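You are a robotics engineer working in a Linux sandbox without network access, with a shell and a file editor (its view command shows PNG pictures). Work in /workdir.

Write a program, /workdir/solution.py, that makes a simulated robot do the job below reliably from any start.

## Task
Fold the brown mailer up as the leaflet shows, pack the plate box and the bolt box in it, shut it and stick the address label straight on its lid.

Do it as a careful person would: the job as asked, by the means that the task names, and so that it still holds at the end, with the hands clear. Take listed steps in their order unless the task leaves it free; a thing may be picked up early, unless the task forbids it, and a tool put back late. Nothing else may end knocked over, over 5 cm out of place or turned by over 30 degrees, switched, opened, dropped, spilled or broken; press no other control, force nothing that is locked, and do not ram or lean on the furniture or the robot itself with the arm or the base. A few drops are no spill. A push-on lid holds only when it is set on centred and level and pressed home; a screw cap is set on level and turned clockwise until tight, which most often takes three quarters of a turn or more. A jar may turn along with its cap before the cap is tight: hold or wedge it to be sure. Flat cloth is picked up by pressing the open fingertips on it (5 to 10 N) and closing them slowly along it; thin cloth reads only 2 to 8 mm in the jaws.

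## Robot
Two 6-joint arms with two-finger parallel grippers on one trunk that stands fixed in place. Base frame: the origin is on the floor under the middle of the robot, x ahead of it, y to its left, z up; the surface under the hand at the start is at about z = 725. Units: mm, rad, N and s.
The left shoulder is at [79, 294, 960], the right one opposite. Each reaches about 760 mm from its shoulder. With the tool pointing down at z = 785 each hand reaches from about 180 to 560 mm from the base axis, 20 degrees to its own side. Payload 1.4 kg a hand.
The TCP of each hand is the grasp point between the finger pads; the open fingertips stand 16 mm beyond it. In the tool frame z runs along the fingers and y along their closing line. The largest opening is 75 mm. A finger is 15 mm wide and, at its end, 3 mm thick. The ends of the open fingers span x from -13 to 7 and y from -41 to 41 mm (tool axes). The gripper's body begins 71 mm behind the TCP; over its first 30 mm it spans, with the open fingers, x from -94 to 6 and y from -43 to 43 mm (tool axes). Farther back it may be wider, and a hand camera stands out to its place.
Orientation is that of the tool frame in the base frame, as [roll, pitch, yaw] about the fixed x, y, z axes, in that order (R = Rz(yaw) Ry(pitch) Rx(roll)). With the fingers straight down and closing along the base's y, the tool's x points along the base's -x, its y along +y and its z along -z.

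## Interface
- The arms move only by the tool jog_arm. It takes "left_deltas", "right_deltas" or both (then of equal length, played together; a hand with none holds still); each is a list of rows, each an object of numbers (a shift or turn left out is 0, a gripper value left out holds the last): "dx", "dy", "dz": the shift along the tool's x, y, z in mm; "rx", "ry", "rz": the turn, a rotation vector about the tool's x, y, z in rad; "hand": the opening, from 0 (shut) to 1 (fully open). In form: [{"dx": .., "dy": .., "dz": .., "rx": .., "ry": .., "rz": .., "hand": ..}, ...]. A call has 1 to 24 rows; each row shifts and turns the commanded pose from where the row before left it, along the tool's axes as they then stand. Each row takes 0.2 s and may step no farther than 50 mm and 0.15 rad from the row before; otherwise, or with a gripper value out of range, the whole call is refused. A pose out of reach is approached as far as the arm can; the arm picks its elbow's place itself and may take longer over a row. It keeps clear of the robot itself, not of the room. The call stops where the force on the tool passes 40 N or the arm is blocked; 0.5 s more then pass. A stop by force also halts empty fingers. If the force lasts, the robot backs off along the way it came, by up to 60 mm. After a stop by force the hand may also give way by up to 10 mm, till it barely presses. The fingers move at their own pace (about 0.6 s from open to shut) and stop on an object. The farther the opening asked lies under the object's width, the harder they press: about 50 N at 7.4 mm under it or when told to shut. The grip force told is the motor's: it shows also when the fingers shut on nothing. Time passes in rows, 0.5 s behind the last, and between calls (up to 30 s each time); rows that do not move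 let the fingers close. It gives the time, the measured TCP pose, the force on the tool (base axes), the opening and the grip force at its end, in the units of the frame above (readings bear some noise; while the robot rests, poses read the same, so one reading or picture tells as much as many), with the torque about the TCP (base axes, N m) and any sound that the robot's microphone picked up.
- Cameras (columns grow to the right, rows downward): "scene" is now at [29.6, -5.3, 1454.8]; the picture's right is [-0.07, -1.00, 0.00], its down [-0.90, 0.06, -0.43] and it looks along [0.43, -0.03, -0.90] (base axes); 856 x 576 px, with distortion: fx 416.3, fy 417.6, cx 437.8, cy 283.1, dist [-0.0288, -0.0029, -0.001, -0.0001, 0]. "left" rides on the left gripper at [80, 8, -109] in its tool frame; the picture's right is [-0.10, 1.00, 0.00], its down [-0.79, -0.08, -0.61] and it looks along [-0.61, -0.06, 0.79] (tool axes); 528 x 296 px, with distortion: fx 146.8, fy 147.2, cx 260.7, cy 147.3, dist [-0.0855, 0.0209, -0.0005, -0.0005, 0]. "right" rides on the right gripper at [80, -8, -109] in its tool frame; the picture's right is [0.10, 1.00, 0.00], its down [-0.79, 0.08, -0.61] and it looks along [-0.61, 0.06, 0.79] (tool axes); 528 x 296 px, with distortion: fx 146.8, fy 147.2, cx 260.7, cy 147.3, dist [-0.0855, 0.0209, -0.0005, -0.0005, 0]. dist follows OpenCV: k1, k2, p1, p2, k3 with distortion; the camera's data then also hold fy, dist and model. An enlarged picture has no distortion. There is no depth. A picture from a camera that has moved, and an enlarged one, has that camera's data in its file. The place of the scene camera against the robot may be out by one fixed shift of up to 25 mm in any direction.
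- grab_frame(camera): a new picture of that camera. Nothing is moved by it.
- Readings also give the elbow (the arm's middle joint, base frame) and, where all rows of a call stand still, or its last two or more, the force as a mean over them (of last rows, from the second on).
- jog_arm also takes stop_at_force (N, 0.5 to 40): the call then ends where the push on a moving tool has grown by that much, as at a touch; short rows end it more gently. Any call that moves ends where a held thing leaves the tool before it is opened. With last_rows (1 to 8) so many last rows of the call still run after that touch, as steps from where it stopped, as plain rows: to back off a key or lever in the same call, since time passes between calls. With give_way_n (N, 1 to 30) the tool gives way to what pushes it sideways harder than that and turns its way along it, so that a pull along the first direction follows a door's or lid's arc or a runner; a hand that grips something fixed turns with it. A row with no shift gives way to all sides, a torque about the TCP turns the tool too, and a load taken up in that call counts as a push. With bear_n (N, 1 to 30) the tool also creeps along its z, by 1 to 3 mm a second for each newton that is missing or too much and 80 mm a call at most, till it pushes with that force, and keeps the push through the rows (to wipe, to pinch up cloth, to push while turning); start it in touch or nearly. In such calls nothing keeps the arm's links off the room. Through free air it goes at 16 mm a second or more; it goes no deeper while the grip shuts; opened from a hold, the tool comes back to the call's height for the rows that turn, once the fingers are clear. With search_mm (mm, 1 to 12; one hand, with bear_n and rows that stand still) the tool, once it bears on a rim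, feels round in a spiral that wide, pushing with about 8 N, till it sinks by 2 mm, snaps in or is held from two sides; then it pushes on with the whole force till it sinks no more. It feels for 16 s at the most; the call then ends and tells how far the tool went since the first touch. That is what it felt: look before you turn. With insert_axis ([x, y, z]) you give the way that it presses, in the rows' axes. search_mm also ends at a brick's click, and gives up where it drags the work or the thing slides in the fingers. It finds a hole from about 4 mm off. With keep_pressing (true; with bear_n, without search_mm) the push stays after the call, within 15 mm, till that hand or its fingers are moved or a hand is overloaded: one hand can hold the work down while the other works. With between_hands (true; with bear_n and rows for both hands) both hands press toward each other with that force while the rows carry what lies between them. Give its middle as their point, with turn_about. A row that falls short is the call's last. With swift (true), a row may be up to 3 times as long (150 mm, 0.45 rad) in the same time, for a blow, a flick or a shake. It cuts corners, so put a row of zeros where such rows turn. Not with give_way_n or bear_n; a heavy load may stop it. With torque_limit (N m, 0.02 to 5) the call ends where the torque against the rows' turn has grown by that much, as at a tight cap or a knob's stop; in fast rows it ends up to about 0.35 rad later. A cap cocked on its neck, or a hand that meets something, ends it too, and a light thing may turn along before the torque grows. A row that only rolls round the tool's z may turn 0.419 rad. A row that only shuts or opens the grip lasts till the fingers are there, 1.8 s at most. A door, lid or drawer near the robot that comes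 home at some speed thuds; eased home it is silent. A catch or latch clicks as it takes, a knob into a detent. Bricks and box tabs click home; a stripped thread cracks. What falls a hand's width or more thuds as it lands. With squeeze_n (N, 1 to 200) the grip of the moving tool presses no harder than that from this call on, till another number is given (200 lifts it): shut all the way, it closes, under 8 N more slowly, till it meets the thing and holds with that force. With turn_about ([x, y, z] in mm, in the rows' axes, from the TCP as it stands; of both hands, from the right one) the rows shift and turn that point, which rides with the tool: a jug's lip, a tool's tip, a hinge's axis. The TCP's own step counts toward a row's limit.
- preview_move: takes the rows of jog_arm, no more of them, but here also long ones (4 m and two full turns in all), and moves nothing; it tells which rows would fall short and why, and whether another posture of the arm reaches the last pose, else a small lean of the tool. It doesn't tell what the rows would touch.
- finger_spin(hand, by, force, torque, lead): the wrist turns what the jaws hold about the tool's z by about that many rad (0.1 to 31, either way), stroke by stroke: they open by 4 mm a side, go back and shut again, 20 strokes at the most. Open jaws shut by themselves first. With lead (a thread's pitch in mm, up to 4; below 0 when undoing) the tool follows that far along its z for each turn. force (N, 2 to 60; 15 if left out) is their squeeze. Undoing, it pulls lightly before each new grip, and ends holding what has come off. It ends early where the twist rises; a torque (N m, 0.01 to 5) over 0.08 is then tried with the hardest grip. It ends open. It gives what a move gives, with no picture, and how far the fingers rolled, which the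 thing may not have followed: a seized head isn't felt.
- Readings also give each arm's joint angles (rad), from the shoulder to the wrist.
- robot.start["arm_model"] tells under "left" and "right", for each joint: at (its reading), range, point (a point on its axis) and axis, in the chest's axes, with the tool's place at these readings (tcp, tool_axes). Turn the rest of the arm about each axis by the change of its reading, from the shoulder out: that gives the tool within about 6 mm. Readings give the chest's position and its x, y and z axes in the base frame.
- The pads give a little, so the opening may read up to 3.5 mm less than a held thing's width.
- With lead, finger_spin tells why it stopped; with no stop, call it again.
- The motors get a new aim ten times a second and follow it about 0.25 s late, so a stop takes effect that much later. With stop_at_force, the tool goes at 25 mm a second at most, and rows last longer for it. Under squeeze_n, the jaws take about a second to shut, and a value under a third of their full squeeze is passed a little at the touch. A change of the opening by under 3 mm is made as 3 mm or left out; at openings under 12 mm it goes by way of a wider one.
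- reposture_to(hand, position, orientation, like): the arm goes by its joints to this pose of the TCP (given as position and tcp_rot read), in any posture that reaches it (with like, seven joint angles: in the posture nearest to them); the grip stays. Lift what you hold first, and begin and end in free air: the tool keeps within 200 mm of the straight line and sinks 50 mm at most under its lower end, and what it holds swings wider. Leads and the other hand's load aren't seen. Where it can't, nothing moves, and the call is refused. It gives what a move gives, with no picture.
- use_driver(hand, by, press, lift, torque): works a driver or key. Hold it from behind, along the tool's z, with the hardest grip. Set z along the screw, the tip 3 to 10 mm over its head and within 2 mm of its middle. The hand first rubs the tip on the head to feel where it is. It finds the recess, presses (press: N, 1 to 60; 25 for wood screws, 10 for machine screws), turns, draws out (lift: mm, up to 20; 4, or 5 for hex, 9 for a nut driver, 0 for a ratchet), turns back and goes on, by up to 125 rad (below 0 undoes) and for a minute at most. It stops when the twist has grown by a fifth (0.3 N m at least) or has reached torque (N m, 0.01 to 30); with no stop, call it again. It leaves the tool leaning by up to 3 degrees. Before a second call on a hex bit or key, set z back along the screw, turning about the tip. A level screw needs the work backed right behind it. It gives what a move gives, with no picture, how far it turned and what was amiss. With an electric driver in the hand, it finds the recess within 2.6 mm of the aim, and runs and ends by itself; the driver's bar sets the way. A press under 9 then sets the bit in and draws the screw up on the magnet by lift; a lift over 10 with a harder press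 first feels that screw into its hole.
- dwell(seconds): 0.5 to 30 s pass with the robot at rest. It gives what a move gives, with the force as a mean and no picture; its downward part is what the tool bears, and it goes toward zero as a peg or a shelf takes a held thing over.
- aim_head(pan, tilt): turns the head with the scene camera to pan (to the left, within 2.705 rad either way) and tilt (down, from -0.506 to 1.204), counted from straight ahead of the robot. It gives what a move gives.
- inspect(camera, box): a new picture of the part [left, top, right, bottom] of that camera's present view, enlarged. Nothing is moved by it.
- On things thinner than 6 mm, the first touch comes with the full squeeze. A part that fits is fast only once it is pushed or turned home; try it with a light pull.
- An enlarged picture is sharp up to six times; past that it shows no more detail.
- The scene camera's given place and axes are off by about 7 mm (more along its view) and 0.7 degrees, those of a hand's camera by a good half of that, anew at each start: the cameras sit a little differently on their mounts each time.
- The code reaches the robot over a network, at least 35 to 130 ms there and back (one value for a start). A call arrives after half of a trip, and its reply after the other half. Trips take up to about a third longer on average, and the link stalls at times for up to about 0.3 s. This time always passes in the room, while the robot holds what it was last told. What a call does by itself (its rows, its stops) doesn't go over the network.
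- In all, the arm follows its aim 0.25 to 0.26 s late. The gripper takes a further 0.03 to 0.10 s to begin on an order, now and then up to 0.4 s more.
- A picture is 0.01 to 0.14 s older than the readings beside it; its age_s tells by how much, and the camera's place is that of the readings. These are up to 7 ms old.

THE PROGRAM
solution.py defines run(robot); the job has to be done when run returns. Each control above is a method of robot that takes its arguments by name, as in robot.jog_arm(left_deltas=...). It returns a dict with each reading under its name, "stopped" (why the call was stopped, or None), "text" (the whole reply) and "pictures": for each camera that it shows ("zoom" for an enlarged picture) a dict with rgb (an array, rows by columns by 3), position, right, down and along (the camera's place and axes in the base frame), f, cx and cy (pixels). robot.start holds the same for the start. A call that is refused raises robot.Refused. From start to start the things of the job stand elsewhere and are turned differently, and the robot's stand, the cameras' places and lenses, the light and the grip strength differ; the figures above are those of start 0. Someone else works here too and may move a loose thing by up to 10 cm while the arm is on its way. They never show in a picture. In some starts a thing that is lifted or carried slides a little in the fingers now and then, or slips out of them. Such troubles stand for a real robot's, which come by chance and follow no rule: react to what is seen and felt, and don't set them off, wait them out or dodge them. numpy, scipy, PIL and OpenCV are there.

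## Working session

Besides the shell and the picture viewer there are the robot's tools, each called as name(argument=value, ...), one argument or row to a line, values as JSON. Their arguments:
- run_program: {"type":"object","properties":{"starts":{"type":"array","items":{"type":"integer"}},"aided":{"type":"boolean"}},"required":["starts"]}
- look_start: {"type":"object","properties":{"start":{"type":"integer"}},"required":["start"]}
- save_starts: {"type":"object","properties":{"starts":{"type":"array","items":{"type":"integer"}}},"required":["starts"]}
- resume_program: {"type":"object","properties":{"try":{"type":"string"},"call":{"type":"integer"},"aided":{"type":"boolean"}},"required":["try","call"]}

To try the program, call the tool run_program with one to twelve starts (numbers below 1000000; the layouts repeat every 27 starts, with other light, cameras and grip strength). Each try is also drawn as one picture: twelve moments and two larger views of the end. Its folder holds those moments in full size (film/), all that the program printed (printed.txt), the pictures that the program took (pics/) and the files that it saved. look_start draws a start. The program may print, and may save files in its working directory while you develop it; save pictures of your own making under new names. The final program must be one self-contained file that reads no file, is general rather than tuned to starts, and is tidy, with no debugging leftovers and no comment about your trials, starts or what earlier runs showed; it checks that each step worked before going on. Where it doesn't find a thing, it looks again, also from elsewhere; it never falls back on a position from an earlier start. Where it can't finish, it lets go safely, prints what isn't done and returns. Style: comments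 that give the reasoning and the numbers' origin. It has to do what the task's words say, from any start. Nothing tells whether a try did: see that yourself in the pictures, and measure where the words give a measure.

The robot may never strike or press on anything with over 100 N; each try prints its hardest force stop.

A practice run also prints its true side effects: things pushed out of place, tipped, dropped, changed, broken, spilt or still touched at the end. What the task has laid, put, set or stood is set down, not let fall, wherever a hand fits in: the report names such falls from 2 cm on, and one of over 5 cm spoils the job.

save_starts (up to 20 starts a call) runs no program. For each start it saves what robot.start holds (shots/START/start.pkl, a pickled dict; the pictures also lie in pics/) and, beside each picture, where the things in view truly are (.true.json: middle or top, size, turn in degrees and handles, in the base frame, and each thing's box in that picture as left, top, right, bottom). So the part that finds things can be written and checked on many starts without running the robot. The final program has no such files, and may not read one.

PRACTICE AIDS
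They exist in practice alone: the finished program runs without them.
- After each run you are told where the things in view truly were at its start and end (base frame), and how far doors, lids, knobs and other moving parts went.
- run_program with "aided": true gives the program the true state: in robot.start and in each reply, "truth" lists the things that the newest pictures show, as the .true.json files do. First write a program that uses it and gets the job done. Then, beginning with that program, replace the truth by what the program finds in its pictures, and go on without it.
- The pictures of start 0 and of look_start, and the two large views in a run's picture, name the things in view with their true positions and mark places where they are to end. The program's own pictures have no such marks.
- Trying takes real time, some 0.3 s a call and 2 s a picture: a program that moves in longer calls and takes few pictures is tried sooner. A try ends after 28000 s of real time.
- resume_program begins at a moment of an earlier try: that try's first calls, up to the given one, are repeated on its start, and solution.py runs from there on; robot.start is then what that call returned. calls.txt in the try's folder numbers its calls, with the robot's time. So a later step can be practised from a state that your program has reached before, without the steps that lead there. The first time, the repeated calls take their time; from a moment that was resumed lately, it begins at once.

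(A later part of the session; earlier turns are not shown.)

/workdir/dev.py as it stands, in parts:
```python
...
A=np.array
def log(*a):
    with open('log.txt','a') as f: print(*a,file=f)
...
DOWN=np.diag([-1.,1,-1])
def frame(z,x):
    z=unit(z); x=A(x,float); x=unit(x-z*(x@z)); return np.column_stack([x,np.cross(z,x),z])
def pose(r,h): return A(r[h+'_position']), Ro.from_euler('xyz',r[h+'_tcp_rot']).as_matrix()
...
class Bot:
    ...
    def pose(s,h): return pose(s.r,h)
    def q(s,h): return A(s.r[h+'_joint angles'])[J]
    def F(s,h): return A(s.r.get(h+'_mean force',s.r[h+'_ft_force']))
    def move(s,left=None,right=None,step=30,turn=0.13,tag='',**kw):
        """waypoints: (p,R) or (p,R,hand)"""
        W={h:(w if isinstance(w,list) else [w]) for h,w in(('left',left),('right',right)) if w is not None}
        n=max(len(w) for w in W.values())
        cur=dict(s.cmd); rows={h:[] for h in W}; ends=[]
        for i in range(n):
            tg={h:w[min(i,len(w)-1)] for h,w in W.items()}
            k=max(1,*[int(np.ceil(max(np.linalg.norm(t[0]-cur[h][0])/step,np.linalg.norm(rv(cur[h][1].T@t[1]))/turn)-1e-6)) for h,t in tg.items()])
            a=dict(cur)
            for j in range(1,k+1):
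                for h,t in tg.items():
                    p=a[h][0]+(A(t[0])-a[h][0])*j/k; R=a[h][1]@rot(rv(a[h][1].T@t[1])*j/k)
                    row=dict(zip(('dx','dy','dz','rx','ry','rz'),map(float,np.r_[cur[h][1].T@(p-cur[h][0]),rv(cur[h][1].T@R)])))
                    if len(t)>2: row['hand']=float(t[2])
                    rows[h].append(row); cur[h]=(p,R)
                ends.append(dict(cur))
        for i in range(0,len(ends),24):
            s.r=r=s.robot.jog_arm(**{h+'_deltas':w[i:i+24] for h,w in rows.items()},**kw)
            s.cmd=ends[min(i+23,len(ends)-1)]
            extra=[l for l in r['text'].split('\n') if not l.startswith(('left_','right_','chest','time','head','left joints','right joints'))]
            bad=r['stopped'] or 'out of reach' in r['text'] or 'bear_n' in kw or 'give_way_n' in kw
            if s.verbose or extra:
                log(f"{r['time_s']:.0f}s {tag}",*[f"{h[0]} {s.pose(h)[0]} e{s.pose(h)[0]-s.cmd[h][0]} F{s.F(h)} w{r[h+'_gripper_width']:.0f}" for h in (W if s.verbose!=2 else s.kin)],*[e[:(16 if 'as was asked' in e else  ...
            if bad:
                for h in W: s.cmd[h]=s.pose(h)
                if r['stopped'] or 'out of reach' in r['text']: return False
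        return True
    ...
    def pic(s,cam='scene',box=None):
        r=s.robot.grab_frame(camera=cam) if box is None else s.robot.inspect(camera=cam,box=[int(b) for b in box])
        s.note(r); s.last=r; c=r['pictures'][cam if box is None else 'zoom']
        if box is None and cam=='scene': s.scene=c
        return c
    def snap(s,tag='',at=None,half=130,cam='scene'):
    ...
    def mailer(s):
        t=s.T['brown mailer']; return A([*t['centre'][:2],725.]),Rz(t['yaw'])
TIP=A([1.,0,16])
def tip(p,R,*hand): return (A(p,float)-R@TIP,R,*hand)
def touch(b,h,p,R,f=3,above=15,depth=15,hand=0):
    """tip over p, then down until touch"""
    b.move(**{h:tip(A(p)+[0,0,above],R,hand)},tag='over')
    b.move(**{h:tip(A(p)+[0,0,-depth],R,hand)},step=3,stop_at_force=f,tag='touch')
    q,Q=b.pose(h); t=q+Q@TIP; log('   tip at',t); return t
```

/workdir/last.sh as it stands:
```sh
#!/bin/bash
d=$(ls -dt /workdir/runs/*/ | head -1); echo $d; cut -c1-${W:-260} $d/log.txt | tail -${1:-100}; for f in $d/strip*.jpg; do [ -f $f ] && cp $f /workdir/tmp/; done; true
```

```bash
cd /workdir; ./last.sh | grep -v -e touch -e 'tip at'
```

```text
/workdir/runs/010_start10/
2s  r [392.9 -10.8 843. ] e[-2.1 -0.2  2.1] F[ 1.5  1.  -0.6] w0
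== tilt 0 hand 0
z0 -0.301864741716372
17s  l [394.3 253.9 739.4] e[-0.7 22.9  2.7] F[-1.2  5.9  1.8] w0
19s  l [394.  254.  742.6] e[-1.  23.  -4.1] F[-0.5  5.1  0.1] w0
21s  l [394.  253.7 748.9] e[-1.  22.7 -3.8] F[-0.3  4.2 -0.9] w0
  SNAP 0 0 0 12 Lin=2 Lout=2 Ltop=2 | [394.0, 21.0, 726.0] yaw -90.0 tilt 0
24s  l [394.3 252.3 759.4] e[-0.7 21.3 -3.3] F[-0.2  3.7  0. ] w0
  SNAP 1 0 0 22 Lin=4 Lout=4 Ltop=4 | [394.0, 21.0, 726.0] yaw -90.0 tilt 0
== tilt 0.15 hand 1
z0 -0.9746780040293288
34s  l [393.7 215.6 742.8] e[-1.3 20.3  1.2] F[-0.9  6.1  3.1] w75
37s  l [393.6 216.  746.2] e[-1.4 20.7 -5.4] F[ 1.4  4.8 -1.3] w75
38s  l [393.5 215.7 751.5] e[-1.5 20.4 -6.1] F[ 0.8  5.  -0.4] w75
  SNAP 2 0.15 1 12 Lout=3 Ltop=1 | [394.0, 21.0, 726.0] yaw -90.0 tilt 0
41s  l [393.2 215.2 762. ] e[-1.8 19.9 -5.6] F[-0.4  3.8 -1.1] w75
  SNAP 3 0.15 1 22 Lin=3 Lout=5 Ltop=4 | [394.0, 21.0, 726.0] yaw -90.0 tilt 0
== tilt 0.4 hand 1
z0 1.0506456162914901
51s  l [397.6 223.1 753. ] e[ 2.6 21.3  1.2] F[0.7 4.9 5.4] w75
53s  l [397.1 223.  754.8] e[ 2.1 21.2 -7. ] F[ 1.5  6.2 -0.4] w75
55s  l [396.9 223.3 759.8] e[ 1.9 21.5 -8. ] F[ 1.2  4.1 -0.6] w75
  SNAP 4 0.4 1 12 Lout=2 | [394.0, 21.0, 726.0] yaw -90.0 tilt 0
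58s  l [396.5 222.2 769.1] e[ 1.5 20.4 -8.7] F[ 1.   4.9 -0.5] w75
  SNAP 5 0.4 1 22 Lin=3 Lout=4 Ltop=4 | [394.0, 21.0, 726.0] yaw -90.0 tilt 0
== tilt 0.75 hand 1
z0 2.985487272683713
67s  l [399.  237.6 764. ] e[ 4.  23.9  2.1] F[-0.4  9.2  7.8] w75
70s  l [398.4 237.3 764.9] e[ 3.4 23.6 -7. ] F[1.  7.2 2.8] w75
72s  l [397.5 236.9 765.1] e[  2.5  23.2 -12.8] F[ 0.   7.6 -0.2] w75
  SNAP 6 0.75 1 12 | [394.0, 21.0, 726.0] yaw -90.0 tilt 0
75s  l [397.3 236.1 775.6] e[  2.3  22.4 -12.3] F[ 0.   7.8 -0.3] w75
  SNAP 7 0.75 1 22 Lin=3 Lout=2 Ltop=3 | [394.0, 21.0, 726.0] yaw -90.0 tilt 0
== tilt 1.1 hand 1
z0 12.32820349574149
83s  l [395.7 229.7 773.5] e[ 0.7  1.9 -1.4] F[ 0.4  1.2 -1. ] w75
86s  l [397.  228.8 782.2] e[ 2.   1.  -2.7] F[ 0.7 -0.5 -0.7] w75
88s  l [396.7 228.8 788.1] e[ 1.7  1.  -2.8] F[0.1 0.3 0. ] w75
  SNAP 8 1.1 1 12 | [394.0, 21.0, 726.0] yaw -90.0 tilt 0
91s  l [396.3 229.2 798.2] e[ 1.3  1.4 -2.7] F[ 1.7 -0.9 -1.1] w75
  SNAP 9 1.1 1 22 | [394.0, 21.0, 726.0] yaw -90.0 tilt 0
== tilt 1.1 hand 0
z0 18.60505884178815
99s  l [393.1 244.9 743.1] e[-1.9 -0.4 -3.8] F[ 0.8  1.8 -0.7] w0
102s  l [392.8 245.2 751.3] e[-2.2 -0.1 -5.6] F[ 0.5  0.4 -0.5] w0
104s  l [394.  245.3 758.1] e[-1.   0.  -4.8] F[ 1.3  0.8 -0.4] w0
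  SNAP 10 1.1 0 12 | [394.0, 21.0, 726.0] yaw -90.0 tilt 0
107s  l [392.8 245.1 769.9] e[-2.2 -0.2 -3. ] F[ 0.6  0.  -0.2] w0
  SNAP 11 1.1 0 22 | [394.0, 21.0, 726.0] yaw -90.0 tilt 0
```

```bash
cd /workdir
cat > solution.py <<'E'
import sys; sys.path.insert(0,'/workdir')
from dev import *
def run(robot):
    b=Bot(robot); o,M=b.mailer(); W=lambda x,y,z=0:o+M@A([x,y,z],float)
    RR=frame(M@[-np.sin(.5),0,-np.cos(.5)],M@[0,-1,0])
    b.move(right=tip(W(70,0,100),RR,0)); b.verbose=False
    t=touch(b,'right',W(70,0,3),RR)
    b.move(right=[b.cmd['right']]*8,bear_n=28,keep_pressing=True)
    T=lambda t: frame(M@[np.sin(t),0,-np.cos(t)],M@[0,-1,0])
    RL=T(0.05)
    b.move(left=tip(W(-252,0,60),RL,0))
    t=touch(b,'left',W(-252,0,0),RL); z0=t[2]-725
    b.verbose=True
    b.move(left=[tip(W(-252,0,z0-4),RL),tip(W(-210,0,z0-4),RL)],step=3)
    b.move(left=tip(W(-210,0,z0+14),RL),step=1.5)
    S=lambda n:b.snap(n,at=W(-130,0,40),half=100)
    b.move(left=tip(W(-200,0,z0+40),T(0.2)),step=4); S('40')
    b.move(left=tip(W(-180,0,z0+55),T(0.4)),step=5); S('55')
    b.move(left=tip(W(-150,0,z0+50),T(0.6)),step=5); S('-150')
    for x,z in((-125,45),(-110,45),(-85,45),(-65,30)):
        b.move(left=tip(W(x,0,z0+z),T(0.7)),step=6); S(f'{x}')
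        if x>-125:
            b.move(left=tip(W(-220,0,z0+z+10),T(0.7)),step=12); S('rel')
    robot.dwell(seconds=20); S('20s')
E
```

```text
(no output)
```

run_program(
  starts=[10],
  aided=true,
)

```text
start 10: the program ran to its end; ended at 71 s after 33 calls; force stops 0; side effects: kit box is still touched; picture: runs/011_start10/film.png
truly, at the start (base frame, mm): brown mailer middle [394.0, 21.0, 726.0], turned -90.0 degrees; plate box middle [336.0, 366.0, 735.0], turned -179.0 degrees; brown mailer inside top [398.0, 21.0, 728.0], turned -90.0 degrees; bolt box middle [536.0, 351.0, 734.0], turned 176.0 degrees; address label middle [570.0, -256.0, 800.0], turned -124.0 degrees; brown mailer left inner wall middle [394.0, 230.0, 726.0], turned to 0.0 degrees (shut 90.0, open 0.0); brown mailer left wall top middle [394.0, 196.0, 726.0], turned to 0.0 degrees (shut 90.0, open 0.0); brown mailer left outer wall middle [394.0, 161.0, 726.0], turned to 0.0 degrees (shut 90.0, open 0.0); brown mailer right front ear middle [302.0, -111.0, 726.0], turned to -0.0 degrees (shut 90.0, open 0.0); brown mailer front wall middle [301.0, 21.0, 726.0], turned to 0.0 degrees (shut 90.0, open 0.0); brown mailer left front ear middle [302.0, 153.0, 726.0], turned to -0.0 degrees (shut 90.0, open 0.0); brown mailer left back ear middle [486.0, 153.0, 726.0], turned to 0.0 degrees (shut 90.0, open 0.0); brown mailer right outer wall middle [394.0, -119.0, 726.0], turned to 0.0 degrees (shut 90.0, open 0.0); brown mailer right wall top middle [393.0, -154.0, 726.0], turned to 0.0 degrees (shut 90.0, open 0.0); brown mailer right inner wall middle [393.0, -188.0, 726.0], turned to 0.0 degrees (shut 90.0, open 0.0); brown mailer right back ear middle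 [485.0, -112.0, 726.0], turned to 0.0 degrees (shut 90.0, open 0.0)
truly, at the end (base frame, mm): brown mailer middle [408.0, 62.0, 726.0], turned -91.0 degrees; plate box middle [336.0, 366.0, 735.0], turned -179.0 degrees; brown mailer inside top [412.0, 62.0, 728.0], turned -91.0 degrees; bolt box middle [536.0, 351.0, 734.0], turned 176.0 degrees; address label middle [570.0, -256.0, 800.0], turned -124.0 degrees; brown mailer left wall top middle [410.0, 237.0, 727.0], turned to -0.0 degrees (shut 90.0, open 0.0); brown mailer left inner wall middle [410.0, 271.0, 726.0], turned to 0.0 degrees (shut 90.0, open 0.0); brown mailer right outer wall middle [407.0, -78.0, 727.0], turned to 0.0 degrees (shut 90.0, open 0.0); brown mailer left outer wall middle [410.0, 202.0, 727.0], turned to 0.0 degrees (shut 90.0, open 0.0); brown mailer right wall top middle [406.0, -113.0, 727.0], turned to -0.0 degrees (shut 90.0, open 0.0); brown mailer right back ear middle [498.0, -71.0, 727.0], turned to 0.0 degrees (shut 90.0, open 0.0); brown mailer left front ear middle [318.0, 196.0, 727.0], turned to 0.0 degrees (shut 90.0, open 0.0); brown mailer right front ear middle [315.0, -69.0, 727.0], turned to 0.0 degrees (shut 90.0, open 0.0); brown mailer back wall middle [501.0, 61.0, 726.0], turned to 0.0 degrees (shut 90.0, open 0.0); brown mailer front wall middle [315.0, 63.0, 727.0], turned to 0.0 degrees (shut 90.0, open 0.0); brown mailer left back ear middle [501.0, 194.0, 727.0], turned to 0.0 degrees (shut 90.0, open 0.0)
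truly, parts that move: brown mailer left inner wall turns from 90 (shut) to 0 (open) degrees: 0 at the start, 0 to 0 on the way, 0 at the end; brown mailer left wall top turns from 90 (shut) to 0 (open) degrees: 0 at the start, 0 to 0 on the way, -0 at the end; brown mailer left outer wall turns from 90 (shut) to 0 (open) degrees: 0 at the start, 0 to 0.1 on the way, 0 at the end; brown mailer right front ear turns from 90 (shut) to 0 (open) degrees: -0 at the start, -0 to -0 on the way, 0 at the end; brown mailer front wall turns from 90 (shut) to 0 (open) degrees: 0 at the start, 0 to 0 on the way, 0 at the end; brown mailer left front ear turns from 90 (shut) to 0 (open) degrees: -0 at the start, -0 to -0 on the way, 0 at the end; brown mailer left back ear turns from 90 (shut) to 0 (open) degrees: 0 at the start, 0 to 0 on the way, 0 at the end; brown mailer right outer wall turns from 90 (shut) to 0 (open) degrees: 0 at the start, 0 to 0 on the way, 0 at the end
```

```bash
cd /workdir; ./last.sh | grep -v -e touch -e 'tip at'
```

```text
/workdir/runs/011_start10/
2s  r [392.2 -57.2 839.4] e[-2.8 -0.5  0.4] F[-1.  -0.1 -0.4] w0
16s  l [394.5 236.1 743.7] e[-0.5  4.3  4.3] F[-0.5  0.7 -0.1] w0
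19s  l [392.7 234.  754.1] e[-2.3  2.2 -3.3] F[ 0.4 -0.3 -0.9] w0
21s  l [394.7 223.7 781.2] e[-0.3 -0.5 -1.9] F[-1.6 -1.   0.5] w0
  SNAP 0 40 | [408.0, 61.0, 726.0] yaw -91.0 tilt 0
23s  l [394.1 207.4 796.7] e[-0.9  0.2 -0.4] F[-0.8 -0.4  0.1] w0
  SNAP 1 55 | [408.0, 61.0, 726.0] yaw -91.0 tilt 0
25s  l [395.6 179.9 791.8] e[ 0.6 -0.1  1.2] F[-2.9 -1.1  1.2] w0
  SNAP 2 -150 | [408.0, 61.0, 726.0] yaw -91.0 tilt 0
27s  l [396.  156.6 787.2] e[1.  0.3 2.6] F[0.3 0.3 0.5] w0
  SNAP 3 -125 | [408.0, 61.0, 726.0] yaw -91.0 tilt 0
28s  l [395.6 141.8 787.1] e[0.6 0.5 2.5] F[-0.4  0.3  0.3] w0
  SNAP 4 -110 | [408.0, 61.0, 726.0] yaw -91.0 tilt 0
31s  l [394.2 251.  796.4] e[-0.8 -0.3  1.8] F[-0.6  0.1  0. ] w0
  SNAP 5 rel | [408.0, 61.0, 726.0] yaw -91.0 tilt 0
37s  l [394.6 117.2 786.1] e[-0.4  0.9  1.5] F[-0.1  0.6 -0.4] w0
  SNAP 6 -85 | [408.0, 61.0, 726.0] yaw -91.0 tilt 0
40s  l [396.7 251.1 795.8] e[ 1.7 -0.2  1.2] F[-1.6 -1.   0.8] w0
  SNAP 7 rel | [408.0, 62.0, 726.0] yaw -91.0 tilt 0
46s  l [395.1 115.3 775.4] e[0.1 1.8 3. ] F[-1.3 -0.6  1.6] w0
47s  l [393.3  99.3 772.9] e[-1.7  3.   3.3] F[-0.5  1.2  0.5] w0
  SNAP 8 -65 | [408.0, 62.0, 726.0] yaw -91.0 tilt 0
50s  l [394.9 250.3 781.7] e[-0.1 -1.   2.1] F[-1.5 -0.3  0.2] w0
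  SNAP 9 rel | [408.0, 62.0, 726.0] yaw -91.0 tilt 0
  SNAP 10 20s | [408.0, 62.0, 726.0] yaw -91.0 tilt 0
```

View /workdir/tmp/strip0.jpg

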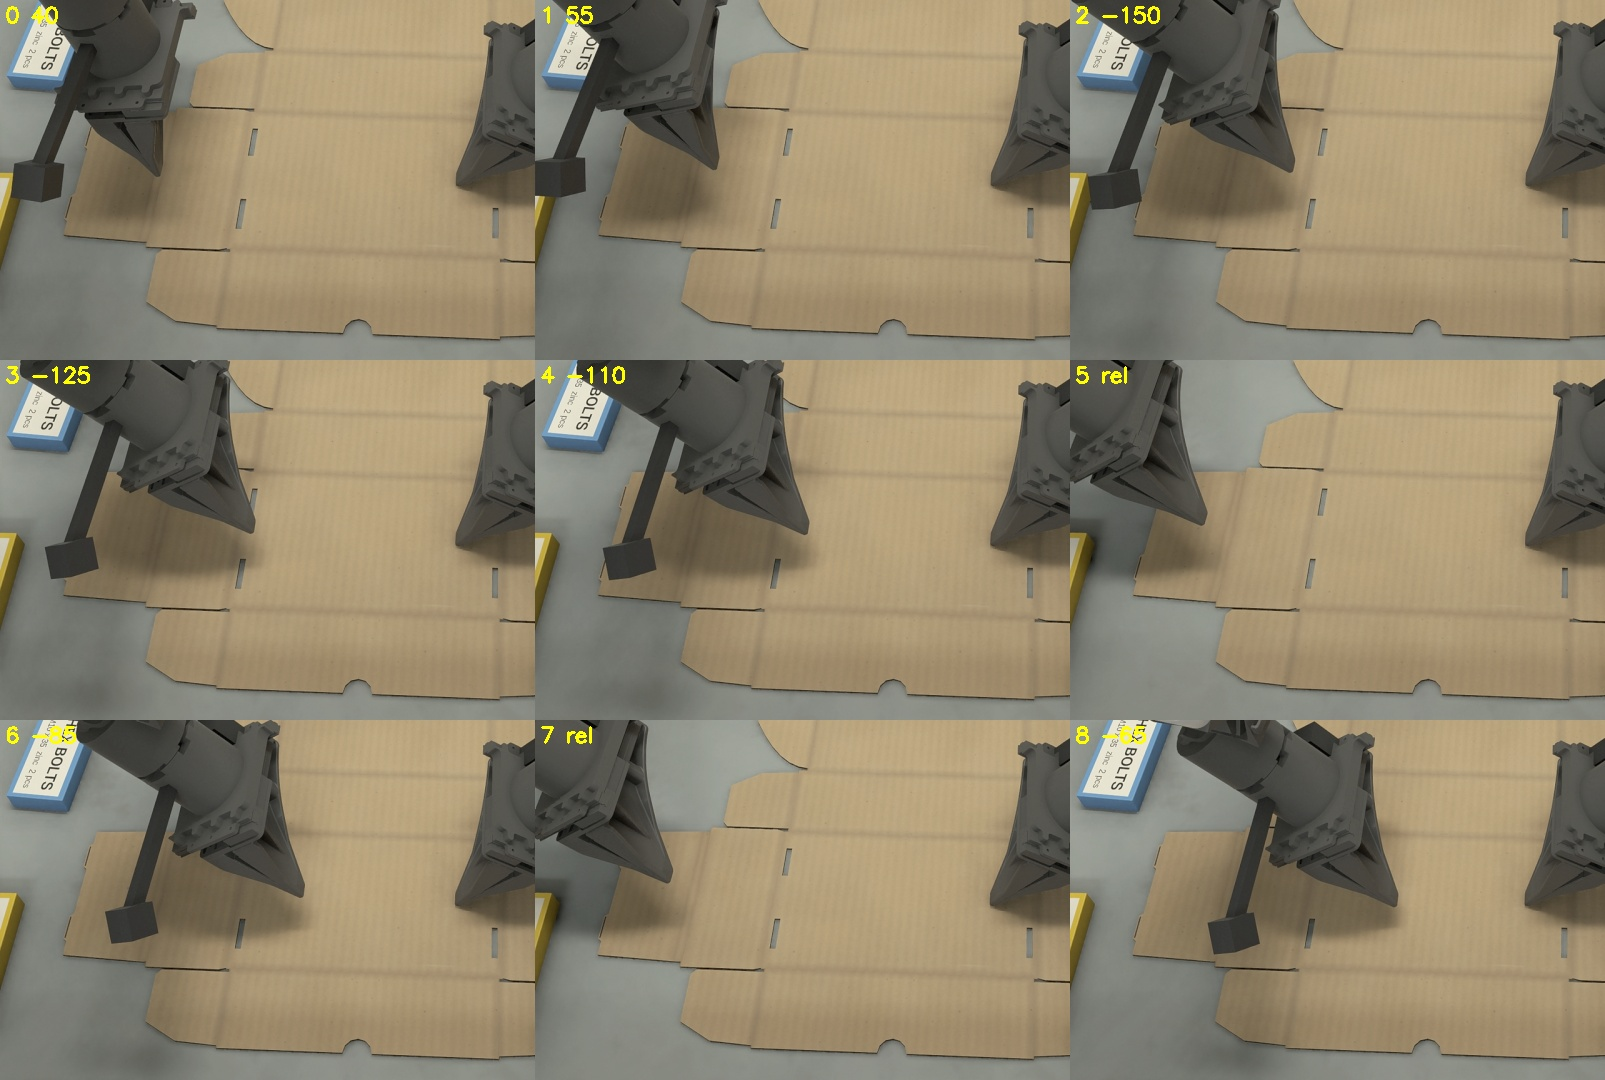

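```bash
cd /workdir
cat >> dev.py <<'E'
def hold(b,h,n=28,rows=8):
    b.move(**{h:[b.cmd[h]]*rows},bear_n=n,keep_pressing=True,insert_axis=[float(v) for v in -b.cmd[h][1][2]],tag='hold')
E
sed -i "s/b.move(right=\[b.cmd\['right'\]\]\*8,bear_n=28,keep_pressing=True)/b.verbose=True; hold(b,'right'); b.pic(); o,M=b.mailer(); log(o)/" solution.py
```

```text
(no output)
```

run_program(
  starts=[10],
  aided=true,
)

```text
start 10: the program ran to its end; ended at 71 s after 33 calls; force stops 0; side effects: kit box is still touched; kit box left inner is still touched; picture: runs/012_start10/film.png
truly, at the start (base frame, mm): brown mailer middle [394.0, 21.0, 726.0], turned -90.0 degrees; plate box middle [336.0, 366.0, 735.0], turned -179.0 degrees; brown mailer inside top [398.0, 21.0, 728.0], turned -90.0 degrees; bolt box middle [536.0, 351.0, 734.0], turned 176.0 degrees; address label middle [570.0, -256.0, 800.0], turned -124.0 degrees; brown mailer left inner wall middle [394.0, 230.0, 726.0], turned to 0.0 degrees (shut 90.0, open 0.0); brown mailer left wall top middle [394.0, 196.0, 726.0], turned to 0.0 degrees (shut 90.0, open 0.0); brown mailer left outer wall middle [394.0, 161.0, 726.0], turned to 0.0 degrees (shut 90.0, open 0.0); brown mailer right front ear middle [302.0, -111.0, 726.0], turned to -0.0 degrees (shut 90.0, open 0.0); brown mailer front wall middle [301.0, 21.0, 726.0], turned to 0.0 degrees (shut 90.0, open 0.0); brown mailer left front ear middle [302.0, 153.0, 726.0], turned to -0.0 degrees (shut 90.0, open 0.0); brown mailer left back ear middle [486.0, 153.0, 726.0], turned to 0.0 degrees (shut 90.0, open 0.0); brown mailer right outer wall middle [394.0, -119.0, 726.0], turned to 0.0 degrees (shut 90.0,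 open 0.0); brown mailer right wall top middle [393.0, -154.0, 726.0], turned to 0.0 degrees (shut 90.0, open 0.0); brown mailer right inner wall middle [393.0, -188.0, 726.0], turned to 0.0 degrees (shut 90.0, open 0.0); brown mailer right back ear middle [485.0, -112.0, 726.0], turned to 0.0 degrees (shut 90.0, open 0.0)
truly, at the end (base frame, mm): brown mailer middle [401.0, 38.0, 726.0], turned -90.0 degrees; plate box middle [336.0, 366.0, 735.0], turned -179.0 degrees; brown mailer inside top [405.0, 38.0, 728.0], turned -90.0 degrees; bolt box middle [536.0, 351.0, 734.0], turned 176.0 degrees; address label middle [570.0, -256.0, 800.0], turned -124.0 degrees; brown mailer left inner wall middle [402.0, 238.0, 750.0], turned to 43.2 degrees (shut 90.0, open 0.0); brown mailer right outer wall middle [400.0, -102.0, 727.0], turned to 0.0 degrees (shut 90.0, open 0.0); brown mailer left wall top middle [402.0, 213.0, 727.0], turned to 3.6 degrees (shut 90.0, open 0.0); brown mailer left outer wall middle [402.0, 178.0, 726.0], turned to -0.0 degrees (shut 90.0, open 0.0); brown mailer right wall top middle [400.0, -136.0, 727.0], turned to -0.0 degrees (shut 90.0, open 0.0); brown mailer right back ear middle [492.0, -94.0, 727.0], turned to 0.0 degrees (shut 90.0, open 0.0); brown mailer right front ear middle [309.0, -94.0, 727.0], turned to 0.0 degrees (shut 90.0, open 0.0); brown mailer back wall middle [494.0, 38.0, 726.0], turned to 0.0 degrees (shut 90.0, open 0.0); brown mailer front wall middle [308.0, 39.0, 727.0], turned to 0.0 degrees (shut 90.0, open 0.0); brown mailer right inner wall middle [400.0, -171.0, 727.0], turned to -0.0 degrees (shut 90.0, open 0.0); brown mailer left front ear middle [310.0, 171.0, 727.0], turned to 0.0 degrees (shut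 90.0, open 0.0)
truly, parts that move: brown mailer left inner wall turns from 90 (shut) to 0 (open) degrees: 0 at the start, 0 to 129.2 on the way, 43.2 at the end; brown mailer left wall top turns from 90 (shut) to 0 (open) degrees: 0 at the start, 0 to 20.8 on the way, 3.6 at the end; brown mailer left outer wall turns from 90 (shut) to 0 (open) degrees: 0 at the start, 0 to 8.1 on the way, -0 at the end; brown mailer right front ear turns from 90 (shut) to 0 (open) degrees: -0 at the start, -0 to -0 on the way, 0 at the end; brown mailer front wall turns from 90 (shut) to 0 (open) degrees: 0 at the start, 0 to 0 on the way, 0 at the end; brown mailer left front ear turns from 90 (shut) to 0 (open) degrees: -0 at the start, -0 to -0 on the way, 0 at the end; brown mailer left back ear turns from 90 (shut) to 0 (open) degrees: 0 at the start, 0 to 0 on the way, 0 at the end; brown mailer right outer wall turns from 90 (shut) to 0 (open) degrees: 0 at the start, 0 to 0 on the way, 0 at the end
```

```bash
cd /workdir; ./last.sh | grep -v -e touch -e 'tip at'
```

```text
/workdir/runs/012_start10/
2s  r [392.2 -57.2 839.4] e[-2.8 -0.5  0.4] F[-1.  -0.1 -0.4] w0
8s hold r [399.8 -47.6 738.6] e[ 3.4  9.3 -3.7] F[-2.4 -4.6 11.3] w0
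[397.  30. 725.]
10s  l [399.7 283.4 803.9] e[1.7 0.6 2.9] F[-2.   0.7  1.7] w0
11s over l [400.5 283.6 759.7] e[2.5 0.8 3.7] F[-1.3  0.5  0.6] w0
17s  l [398.1 271.1 739.5] e[ 0.1 30.3  3.2] F[-0.6  7.2  0.9] w0
20s  l [397.5 270.2 751.1] e[-0.5 29.4 -3.2] F[0.3 6.3 0.1] w0
22s  l [398.3 263.5 777.6] e[ 0.3 30.3 -2.4] F[-0.5  7.   1.1] w0
  SNAP 0 40 Lin=15 Lout=2 Ltop=16 | [400.0, 37.0, 726.0] yaw -90.0 tilt 0
24s  l [398.5 230.1 798. ] e[ 0.5 13.9  4. ] F[-1.1  2.2  2.3] w0
  SNAP 1 55 Lin=61 Ltop=21 | [400.0, 37.0, 726.0] yaw -90.0 tilt 0
26s  l [397.1 195.9 787.5] e[-0.9  6.9 -0. ] F[-0.5  1.2  1.6] w0
  SNAP 2 -150 Lin=102 Lout=8 Ltop=20 | [400.0, 37.0, 726.0] yaw -90.0 tilt 0
27s  l [396.1 169.5 782.5] e[-1.9  4.2  1. ] F[-2.1  1.5  1.4] w0
  SNAP 3 -125 Lin=129 Lout=6 Ltop=17 | [400.0, 37.0, 726.0] yaw -90.0 tilt 0
29s  l [397.4 152.1 782.3] e[-0.6  1.8  0.8] F[-0.1  0.5 -1. ] w0
  SNAP 4 -110 Lin=65 Ltop=7 | [401.0, 37.0, 726.0] yaw -90.0 tilt 0
32s  l [395.8 259.2 793.6] e[-2.2 -1.1  2.1] F[-1.3 -0.8  0.2] w0
  SNAP 5 rel Lin=52 Ltop=5 | [401.0, 38.0, 726.0] yaw -90.0 tilt 0
37s  l [396.  126.  782.3] e[-2.   0.7  0.8] F[ 0.3  0.9 -0.5] w0
  SNAP 6 -85 Lin=52 Ltop=5 | [401.0, 38.0, 726.0] yaw -90.0 tilt 0
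40s  l [397.8 258.6 793.9] e[-0.2 -1.7  2.4] F[-0.4 -0.5  0.7] w0
  SNAP 7 rel Lin=52 Ltop=5 | [401.0, 38.0, 726.0] yaw -90.0 tilt 0
46s  l [396.7 123.1 773.5] e[-1.3  0.6  4.2] F[-1.9  0.5  0. ] w0
47s  l [395.3 107.4 770.2] e[-2.7  2.1  3.7] F[-1.1 -0.2 -0.1] w0
  SNAP 8 -65 Lin=52 Ltop=5 | [401.0, 38.0, 726.0] yaw -90.0 tilt 0
50s  l [396.4 258.8 779.5] e[-1.6 -1.5  3. ] F[-1.7 -0.5  0.2] w0
  SNAP 9 rel Lin=43 Ltop=4 | [401.0, 38.0, 726.0] yaw -90.0 tilt 0
  SNAP 10 20s Lin=43 Ltop=4 | [401.0, 38.0, 726.0] yaw -90.0 tilt 0
```

```bash
cd /workdir; python3 - <<'E'
s=open('dev.py').read()
s=s.replace("            extra=[l for","            with open('data.txt','a') as f: print(json.dumps(dict(tag=tag,kw=list(kw),stop=bool(r['stopped']),t=r['time_s'],**{h:dict(p=list(s.cmd[h][0]),R=s.cmd[h][1].tolist(),q=list(s.q(h)),F=list(s.F(h)),T=r[h+'_wrist_torque'],rp=r[h+'_position'],rr=r[h+'_tcp_rot']) for h in W})),file=f)\n            extra=[l for")
s+='''
def ang(b,tag='',at=None,half=100):
    b.snap(tag,at=at,half=half)
'''
open('dev.py','w').write(s)
E
cat > solution.py <<'E'
import sys; sys.path.insert(0,'/workdir')
from dev import *
def run(robot):
    b=Bot(robot); o,M=b.mailer(); W=lambda x,y,z=0:o+M@A([x,y,z],float)
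    RR=frame(M@[-0.15,0,-1],M@[0.6,-1,0])
    b.move(right=tip(W(85,45,100),RR,0),left=tip(W(-40,-140,120),DOWN,0)); b.verbose=False
    t=touch(b,'right',W(85,45,3),RR)
    b.verbose=True; hold(b,'right'); b.pic(); o,M=b.mailer(); log(o)
    T=lambda t: frame(M@[0,np.sin(t),-np.cos(t)],M@[0,-1,0])
    RL=T(0.0); X=-40
    t=touch(b,'left',W(X,-140,0),RL); z0=t[2]-725
    b.move(left=[tip(W(X,-140,z0-4),RL),tip(W(X,-105,z0-4),RL)],step=3)
    S=lambda n:b.snap(n,at=W(0,-70,20),half=100)
    b.move(left=tip(W(X,-105,z0+18),RL),step=1.5); S('lift')
    b.move(left=tip(W(X,-100,z0+35),RL),step=3); S('lift')
    def arc(a,r=48): return tip(W(X,-62-r*np.cos(np.radians(a))-7*np.sin(np.radians(a)),z0+r*np.sin(np.radians(a))),RL)
    for a,wait in ((70,0),(90,0),(90,30),(110,0),(130,0),(150,0),(150,30),(175,0)):
        b.move(left=[arc(k) for k in range(60,a+1,10)],step=12); S(f'{a}')
        if wait: robot.dwell(seconds=wait)
        b.move(left=[arc(k) for k in range(a,55,-15)]+[tip(W(X,-140,z0+30),RL)],step=12); S(f'rel {a} {wait}')
    robot.dwell(seconds=20); S('20s')
E
```

```text
(no output)
```

run_program(
  starts=[10],
  aided=true,
)

```text
start 10: the program ran to its end; ended at 152 s after 48 calls; force stops 0; side effects: kit box is still touched; picture: runs/013_start10/film.png
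truly, at the start (base frame, mm): brown mailer middle [394.0, 21.0, 726.0], turned -90.0 degrees; plate box middle [336.0, 366.0, 735.0], turned -179.0 degrees; brown mailer inside top [398.0, 21.0, 728.0], turned -90.0 degrees; bolt box middle [536.0, 351.0, 734.0], turned 176.0 degrees; address label middle [570.0, -256.0, 800.0], turned -124.0 degrees; brown mailer left inner wall middle [394.0, 230.0, 726.0], turned to 0.0 degrees (shut 90.0, open 0.0); brown mailer left wall top middle [394.0, 196.0, 726.0], turned to 0.0 degrees (shut 90.0, open 0.0); brown mailer left outer wall middle [394.0, 161.0, 726.0], turned to 0.0 degrees (shut 90.0, open 0.0); brown mailer right front ear middle [302.0, -111.0, 726.0], turned to -0.0 degrees (shut 90.0, open 0.0); brown mailer front wall middle [301.0, 21.0, 726.0], turned to 0.0 degrees (shut 90.0, open 0.0); brown mailer left front ear middle [302.0, 153.0, 726.0], turned to -0.0 degrees (shut 90.0, open 0.0); brown mailer left back ear middle [486.0, 153.0, 726.0], turned to 0.0 degrees (shut 90.0, open 0.0); brown mailer right outer wall middle [394.0, -119.0, 726.0], turned to 0.0 degrees (shut 90.0, open 0.0); brown mailer right wall top middle [393.0, -154.0, 726.0], turned to 0.0 degrees (shut 90.0, open 0.0); brown mailer right inner wall middle [393.0, -188.0, 726.0], turned to 0.0 degrees (shut 90.0, open 0.0); brown mailer right back ear middle [485.0, -112.0, 726.0], turned to 0.0 degrees (shut 90.0, open 0.0)
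truly, at the end (base frame, mm): brown mailer middle [395.0, 22.0, 726.0], turned -90.0 degrees; plate box middle [336.0, 366.0, 735.0], turned -179.0 degrees; brown mailer inside top [399.0, 22.0, 728.0], turned -90.0 degrees; bolt box middle [536.0, 351.0, 734.0], turned 176.0 degrees; address label middle [570.0, -256.0, 800.0], turned -124.0 degrees; brown mailer right back ear middle [486.0, -111.0, 726.0], turned to 0.0 degrees (shut 90.0, open 0.0); brown mailer right outer wall middle [395.0, -118.0, 727.0], turned to 0.0 degrees (shut 90.0, open 0.0); brown mailer front wall middle [302.0, 22.0, 727.0], turned to -0.0 degrees (shut 90.0, open 0.0); brown mailer back wall middle [488.0, 22.0, 726.0], turned to 0.0 degrees (shut 90.0, open 0.0); brown mailer left front ear middle [303.0, 154.0, 727.0], turned to -0.0 degrees (shut 90.0, open 0.0); brown mailer right wall top middle [395.0, -153.0, 727.0], turned to -0.0 degrees (shut 90.0, open 0.0); brown mailer right inner wall middle [395.0, -187.0, 727.0], turned to -0.0 degrees (shut 90.0, open 0.0); brown mailer right lid wing middle [580.0, -98.0, 726.0], turned to 0.0 degrees (shut 90.0, open 0.0); brown mailer right front ear middle [303.0, -111.0, 727.0], turned to 0.0 degrees (shut 90.0, open 0.0); brown mailer lid middle [579.0, 22.0, 727.0], turned to -0.0 degrees (shut 90.0, open 0.0); brown mailer left outer wall middle [394.0, 162.0, 727.0], turned to -0.0 degrees (shut 90.0, open 0.0)
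truly, parts that move: brown mailer left inner wall turns from 90 (shut) to 0 (open) degrees: 0 at the start, 0 to 0 on the way, 0 at the end; brown mailer left wall top turns from 90 (shut) to 0 (open) degrees: 0 at the start, 0 to 0 on the way, -0 at the end; brown mailer left outer wall turns from 90 (shut) to 0 (open) degrees: 0 at the start, 0 to 0 on the way, -0 at the end; brown mailer right front ear turns from 90 (shut) to 0 (open) degrees: -0 at the start, -0 to -0 on the way, 0 at the end; brown mailer front wall turns from 90 (shut) to 0 (open) degrees: 0 at the start, 0 to 0 on the way, -0 at the end; brown mailer left front ear turns from 90 (shut) to 0 (open) degrees: -0 at the start, -0 to -0 on the way, -0 at the end; brown mailer left back ear turns from 90 (shut) to 0 (open) degrees: 0 at the start, 0 to 0 on the way, -0 at the end; brown mailer right outer wall turns from 90 (shut) to 0 (open) degrees: 0 at the start, 0 to 0 on the way, 0 at the end
```

```bash
cd /workdir; ./last.sh | grep -v -e touch -e 'tip at'
```

```text
/workdir/runs/013_start10/
3s  l [254.3  62.8 862.2] e[-0.7  1.8  1.2] F[ 0.2  0.1 -0.2] w0 r [437.6 -66.2 843.8] e[-2.3 -0.3  2.9] F[-3.1 -1.7  0. ] w0
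8s hold r [441.  -63.9 743. ] e[  2.3   2.2 -10.8] F[-1.7 -1.2  6.6] w0
[394.  21. 725.]
9s over l [255.9  60.2 759.1] e[ 0.9 -0.8  3.1] F[-0.6  0.   1.2] w0
14s  l [288.2  61.6 750.9] e[-1.8  0.6  2.7] F[-0.3  0.8  0.5] w0
18s  l [287.7  63.6 770.2] e[-2.3  2.6 -0. ] F[ 0.9 -1.7  0.2] w0
  SNAP 0 lift | [394.0, 21.0, 726.0] yaw -90.0 tilt 0
20s  l [291.5  63.1 786.2] e[-3.5  2.1 -1. ] F[-0.3  0.6 -0.6] w0
  SNAP 1 lift | [394.0, 21.0, 726.0] yaw -90.0 tilt 0
21s  l [307.6  61.7 799.4] e[-2.4  0.7  2.1] F[ 0.1  0.7 -0.2] w0
  SNAP 2 70 | [394.0, 21.0, 726.0] yaw -90.0 tilt 0
23s  l [254.5  63.  782.2] e[-0.5  2.  -0. ] F[ 1.1 -0.7  0.1] w0
  SNAP 3 rel 70 0 | [394.0, 21.0, 726.0] yaw -90.0 tilt 0
25s  l [322.9  61.7 802.3] e[-3.1  0.7  2.1] F[-0.6  0.5 -0.6] w0
  SNAP 4 90 | [394.0, 21.0, 726.0] yaw -90.0 tilt 0
28s  l [254.4  63.8 783.9] e[-0.6  2.8  1.7] F[ 1.3 -0.8 -0.9] w0
  SNAP 5 rel 90 0 | [394.0, 21.0, 726.0] yaw -90.0 tilt 0
30s  l [323.1  62.  802.7] e[-2.9  1.   2.5] F[-1.9  0.2 -0.3] w0
  SNAP 6 90 | [394.0, 21.0, 726.0] yaw -90.0 tilt 0
63s  l [252.9  62.7 782.6] e[-2.1  1.7  0.4] F[ 0.8 -2.2 -0.4] w0
  SNAP 7 rel 90 30 | [394.0, 21.0, 726.0] yaw -90.0 tilt 0
66s  l [341.3  62.1 799.8] e[-1.5  1.1  2.5] F[-0.7  0.9  0. ] w0
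  SNAP 8 110 | [394.0, 21.0, 726.0] yaw -90.0 tilt 0
69s  l [254.9  62.9 783.1] e[-0.1  1.9  0.9] F[ 1.1 -1.1  0.7] w0
  SNAP 9 rel 110 0 | [394.0, 21.0, 726.0] yaw -90.0 tilt 0
72s  l [356.2  61.7 792. ] e[-2.3  0.7  3. ] F[-0.7  0.5  0.1] w0
  SNAP 10 130 | [394.0, 21.0, 726.0] yaw -90.0 tilt 0
76s  l [253.4  64.  784. ] e[-1.6  3.   1.8] F[ 2.2 -1.1 -1.4] w0
  SNAP 11 rel 130 0 | [394.0, 21.0, 726.0] yaw -90.0 tilt 0
80s  l [368.1  62.8 778.3] e[-3.   1.8  2.1] F[-0.9  1.2 -0.9] w0
  SNAP 12 150 | [394.0, 21.0, 726.0] yaw -90.0 tilt 0
84s  l [254.8  64.  783.3] e[-0.2  3.   1.1] F[ 0.9 -0.5 -0.1] w0
  SNAP 13 rel 150 0 | [394.0, 21.0, 726.0] yaw -90.0 tilt 0
88s  l [368.1  63.5 778. ] e[-3.   2.5  1.8] F[-1.7  1.  -0.2] w0
  SNAP 14 150 | [394.0, 21.0, 726.0] yaw -90.0 tilt 0
122s  l [254.   63.5 783.5] e[-1.   2.5  1.3] F[ 1.1 -0.1 -0.7] w0
  SNAP 15 rel 150 30 | [394.0, 22.0, 726.0] yaw -90.0 tilt 0
126s  l [376.5  62.5 763.4] e[-2.6  1.5  2.9] F[-1.3  1.3  0.1] w0
  SNAP 16 175 | [394.0, 22.0, 726.0] yaw -90.0 tilt 0
131s  l [254.1  64.2 783.5] e[-0.9  3.2  1.3] F[ 0.9 -0.6 -0.9] w0
  SNAP 17 rel 175 0 | [394.0, 22.0, 726.0] yaw -90.0 tilt 0
  SNAP 18 20s | [395.0, 22.0, 726.0] yaw -90.0 tilt 0
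```

View /workdir/tmp/strip1.jpg

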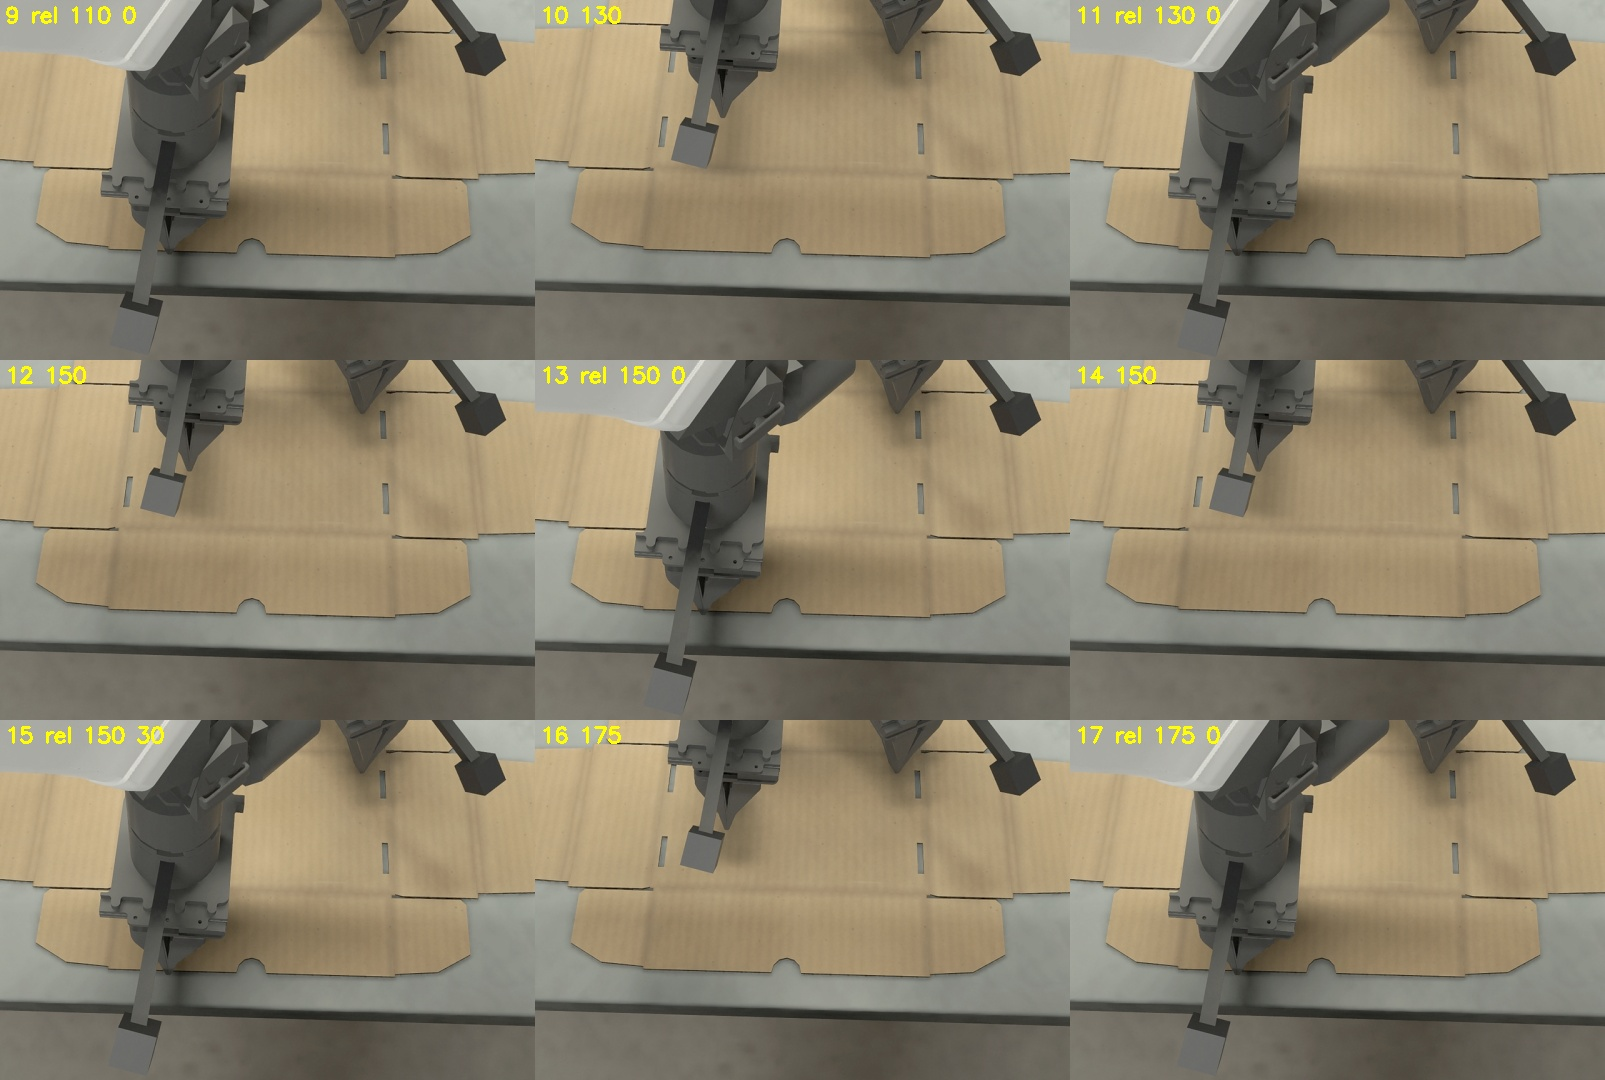

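```bash
cd /workdir
cat >> dev.py <<'E'
def touch(b,h,p,R,above=20,depth=12,hand=0):
    b.move(**{h:tip(A(p)+[0,0,above],R,hand)},tag='over')
    b.move(**{h:tip(A(p)+[0,0,-depth],R,hand)},step=5,tag='touch')
    q,Q=b.pose(h); t=q+Q@TIP; log('   tip at',t); return t
E
sed -i "s/z0=t\[2\]-725/z0=t[2]-725+.5/; s/z0-4/z0-6/g" solution.py
```

```text
(no output)
```

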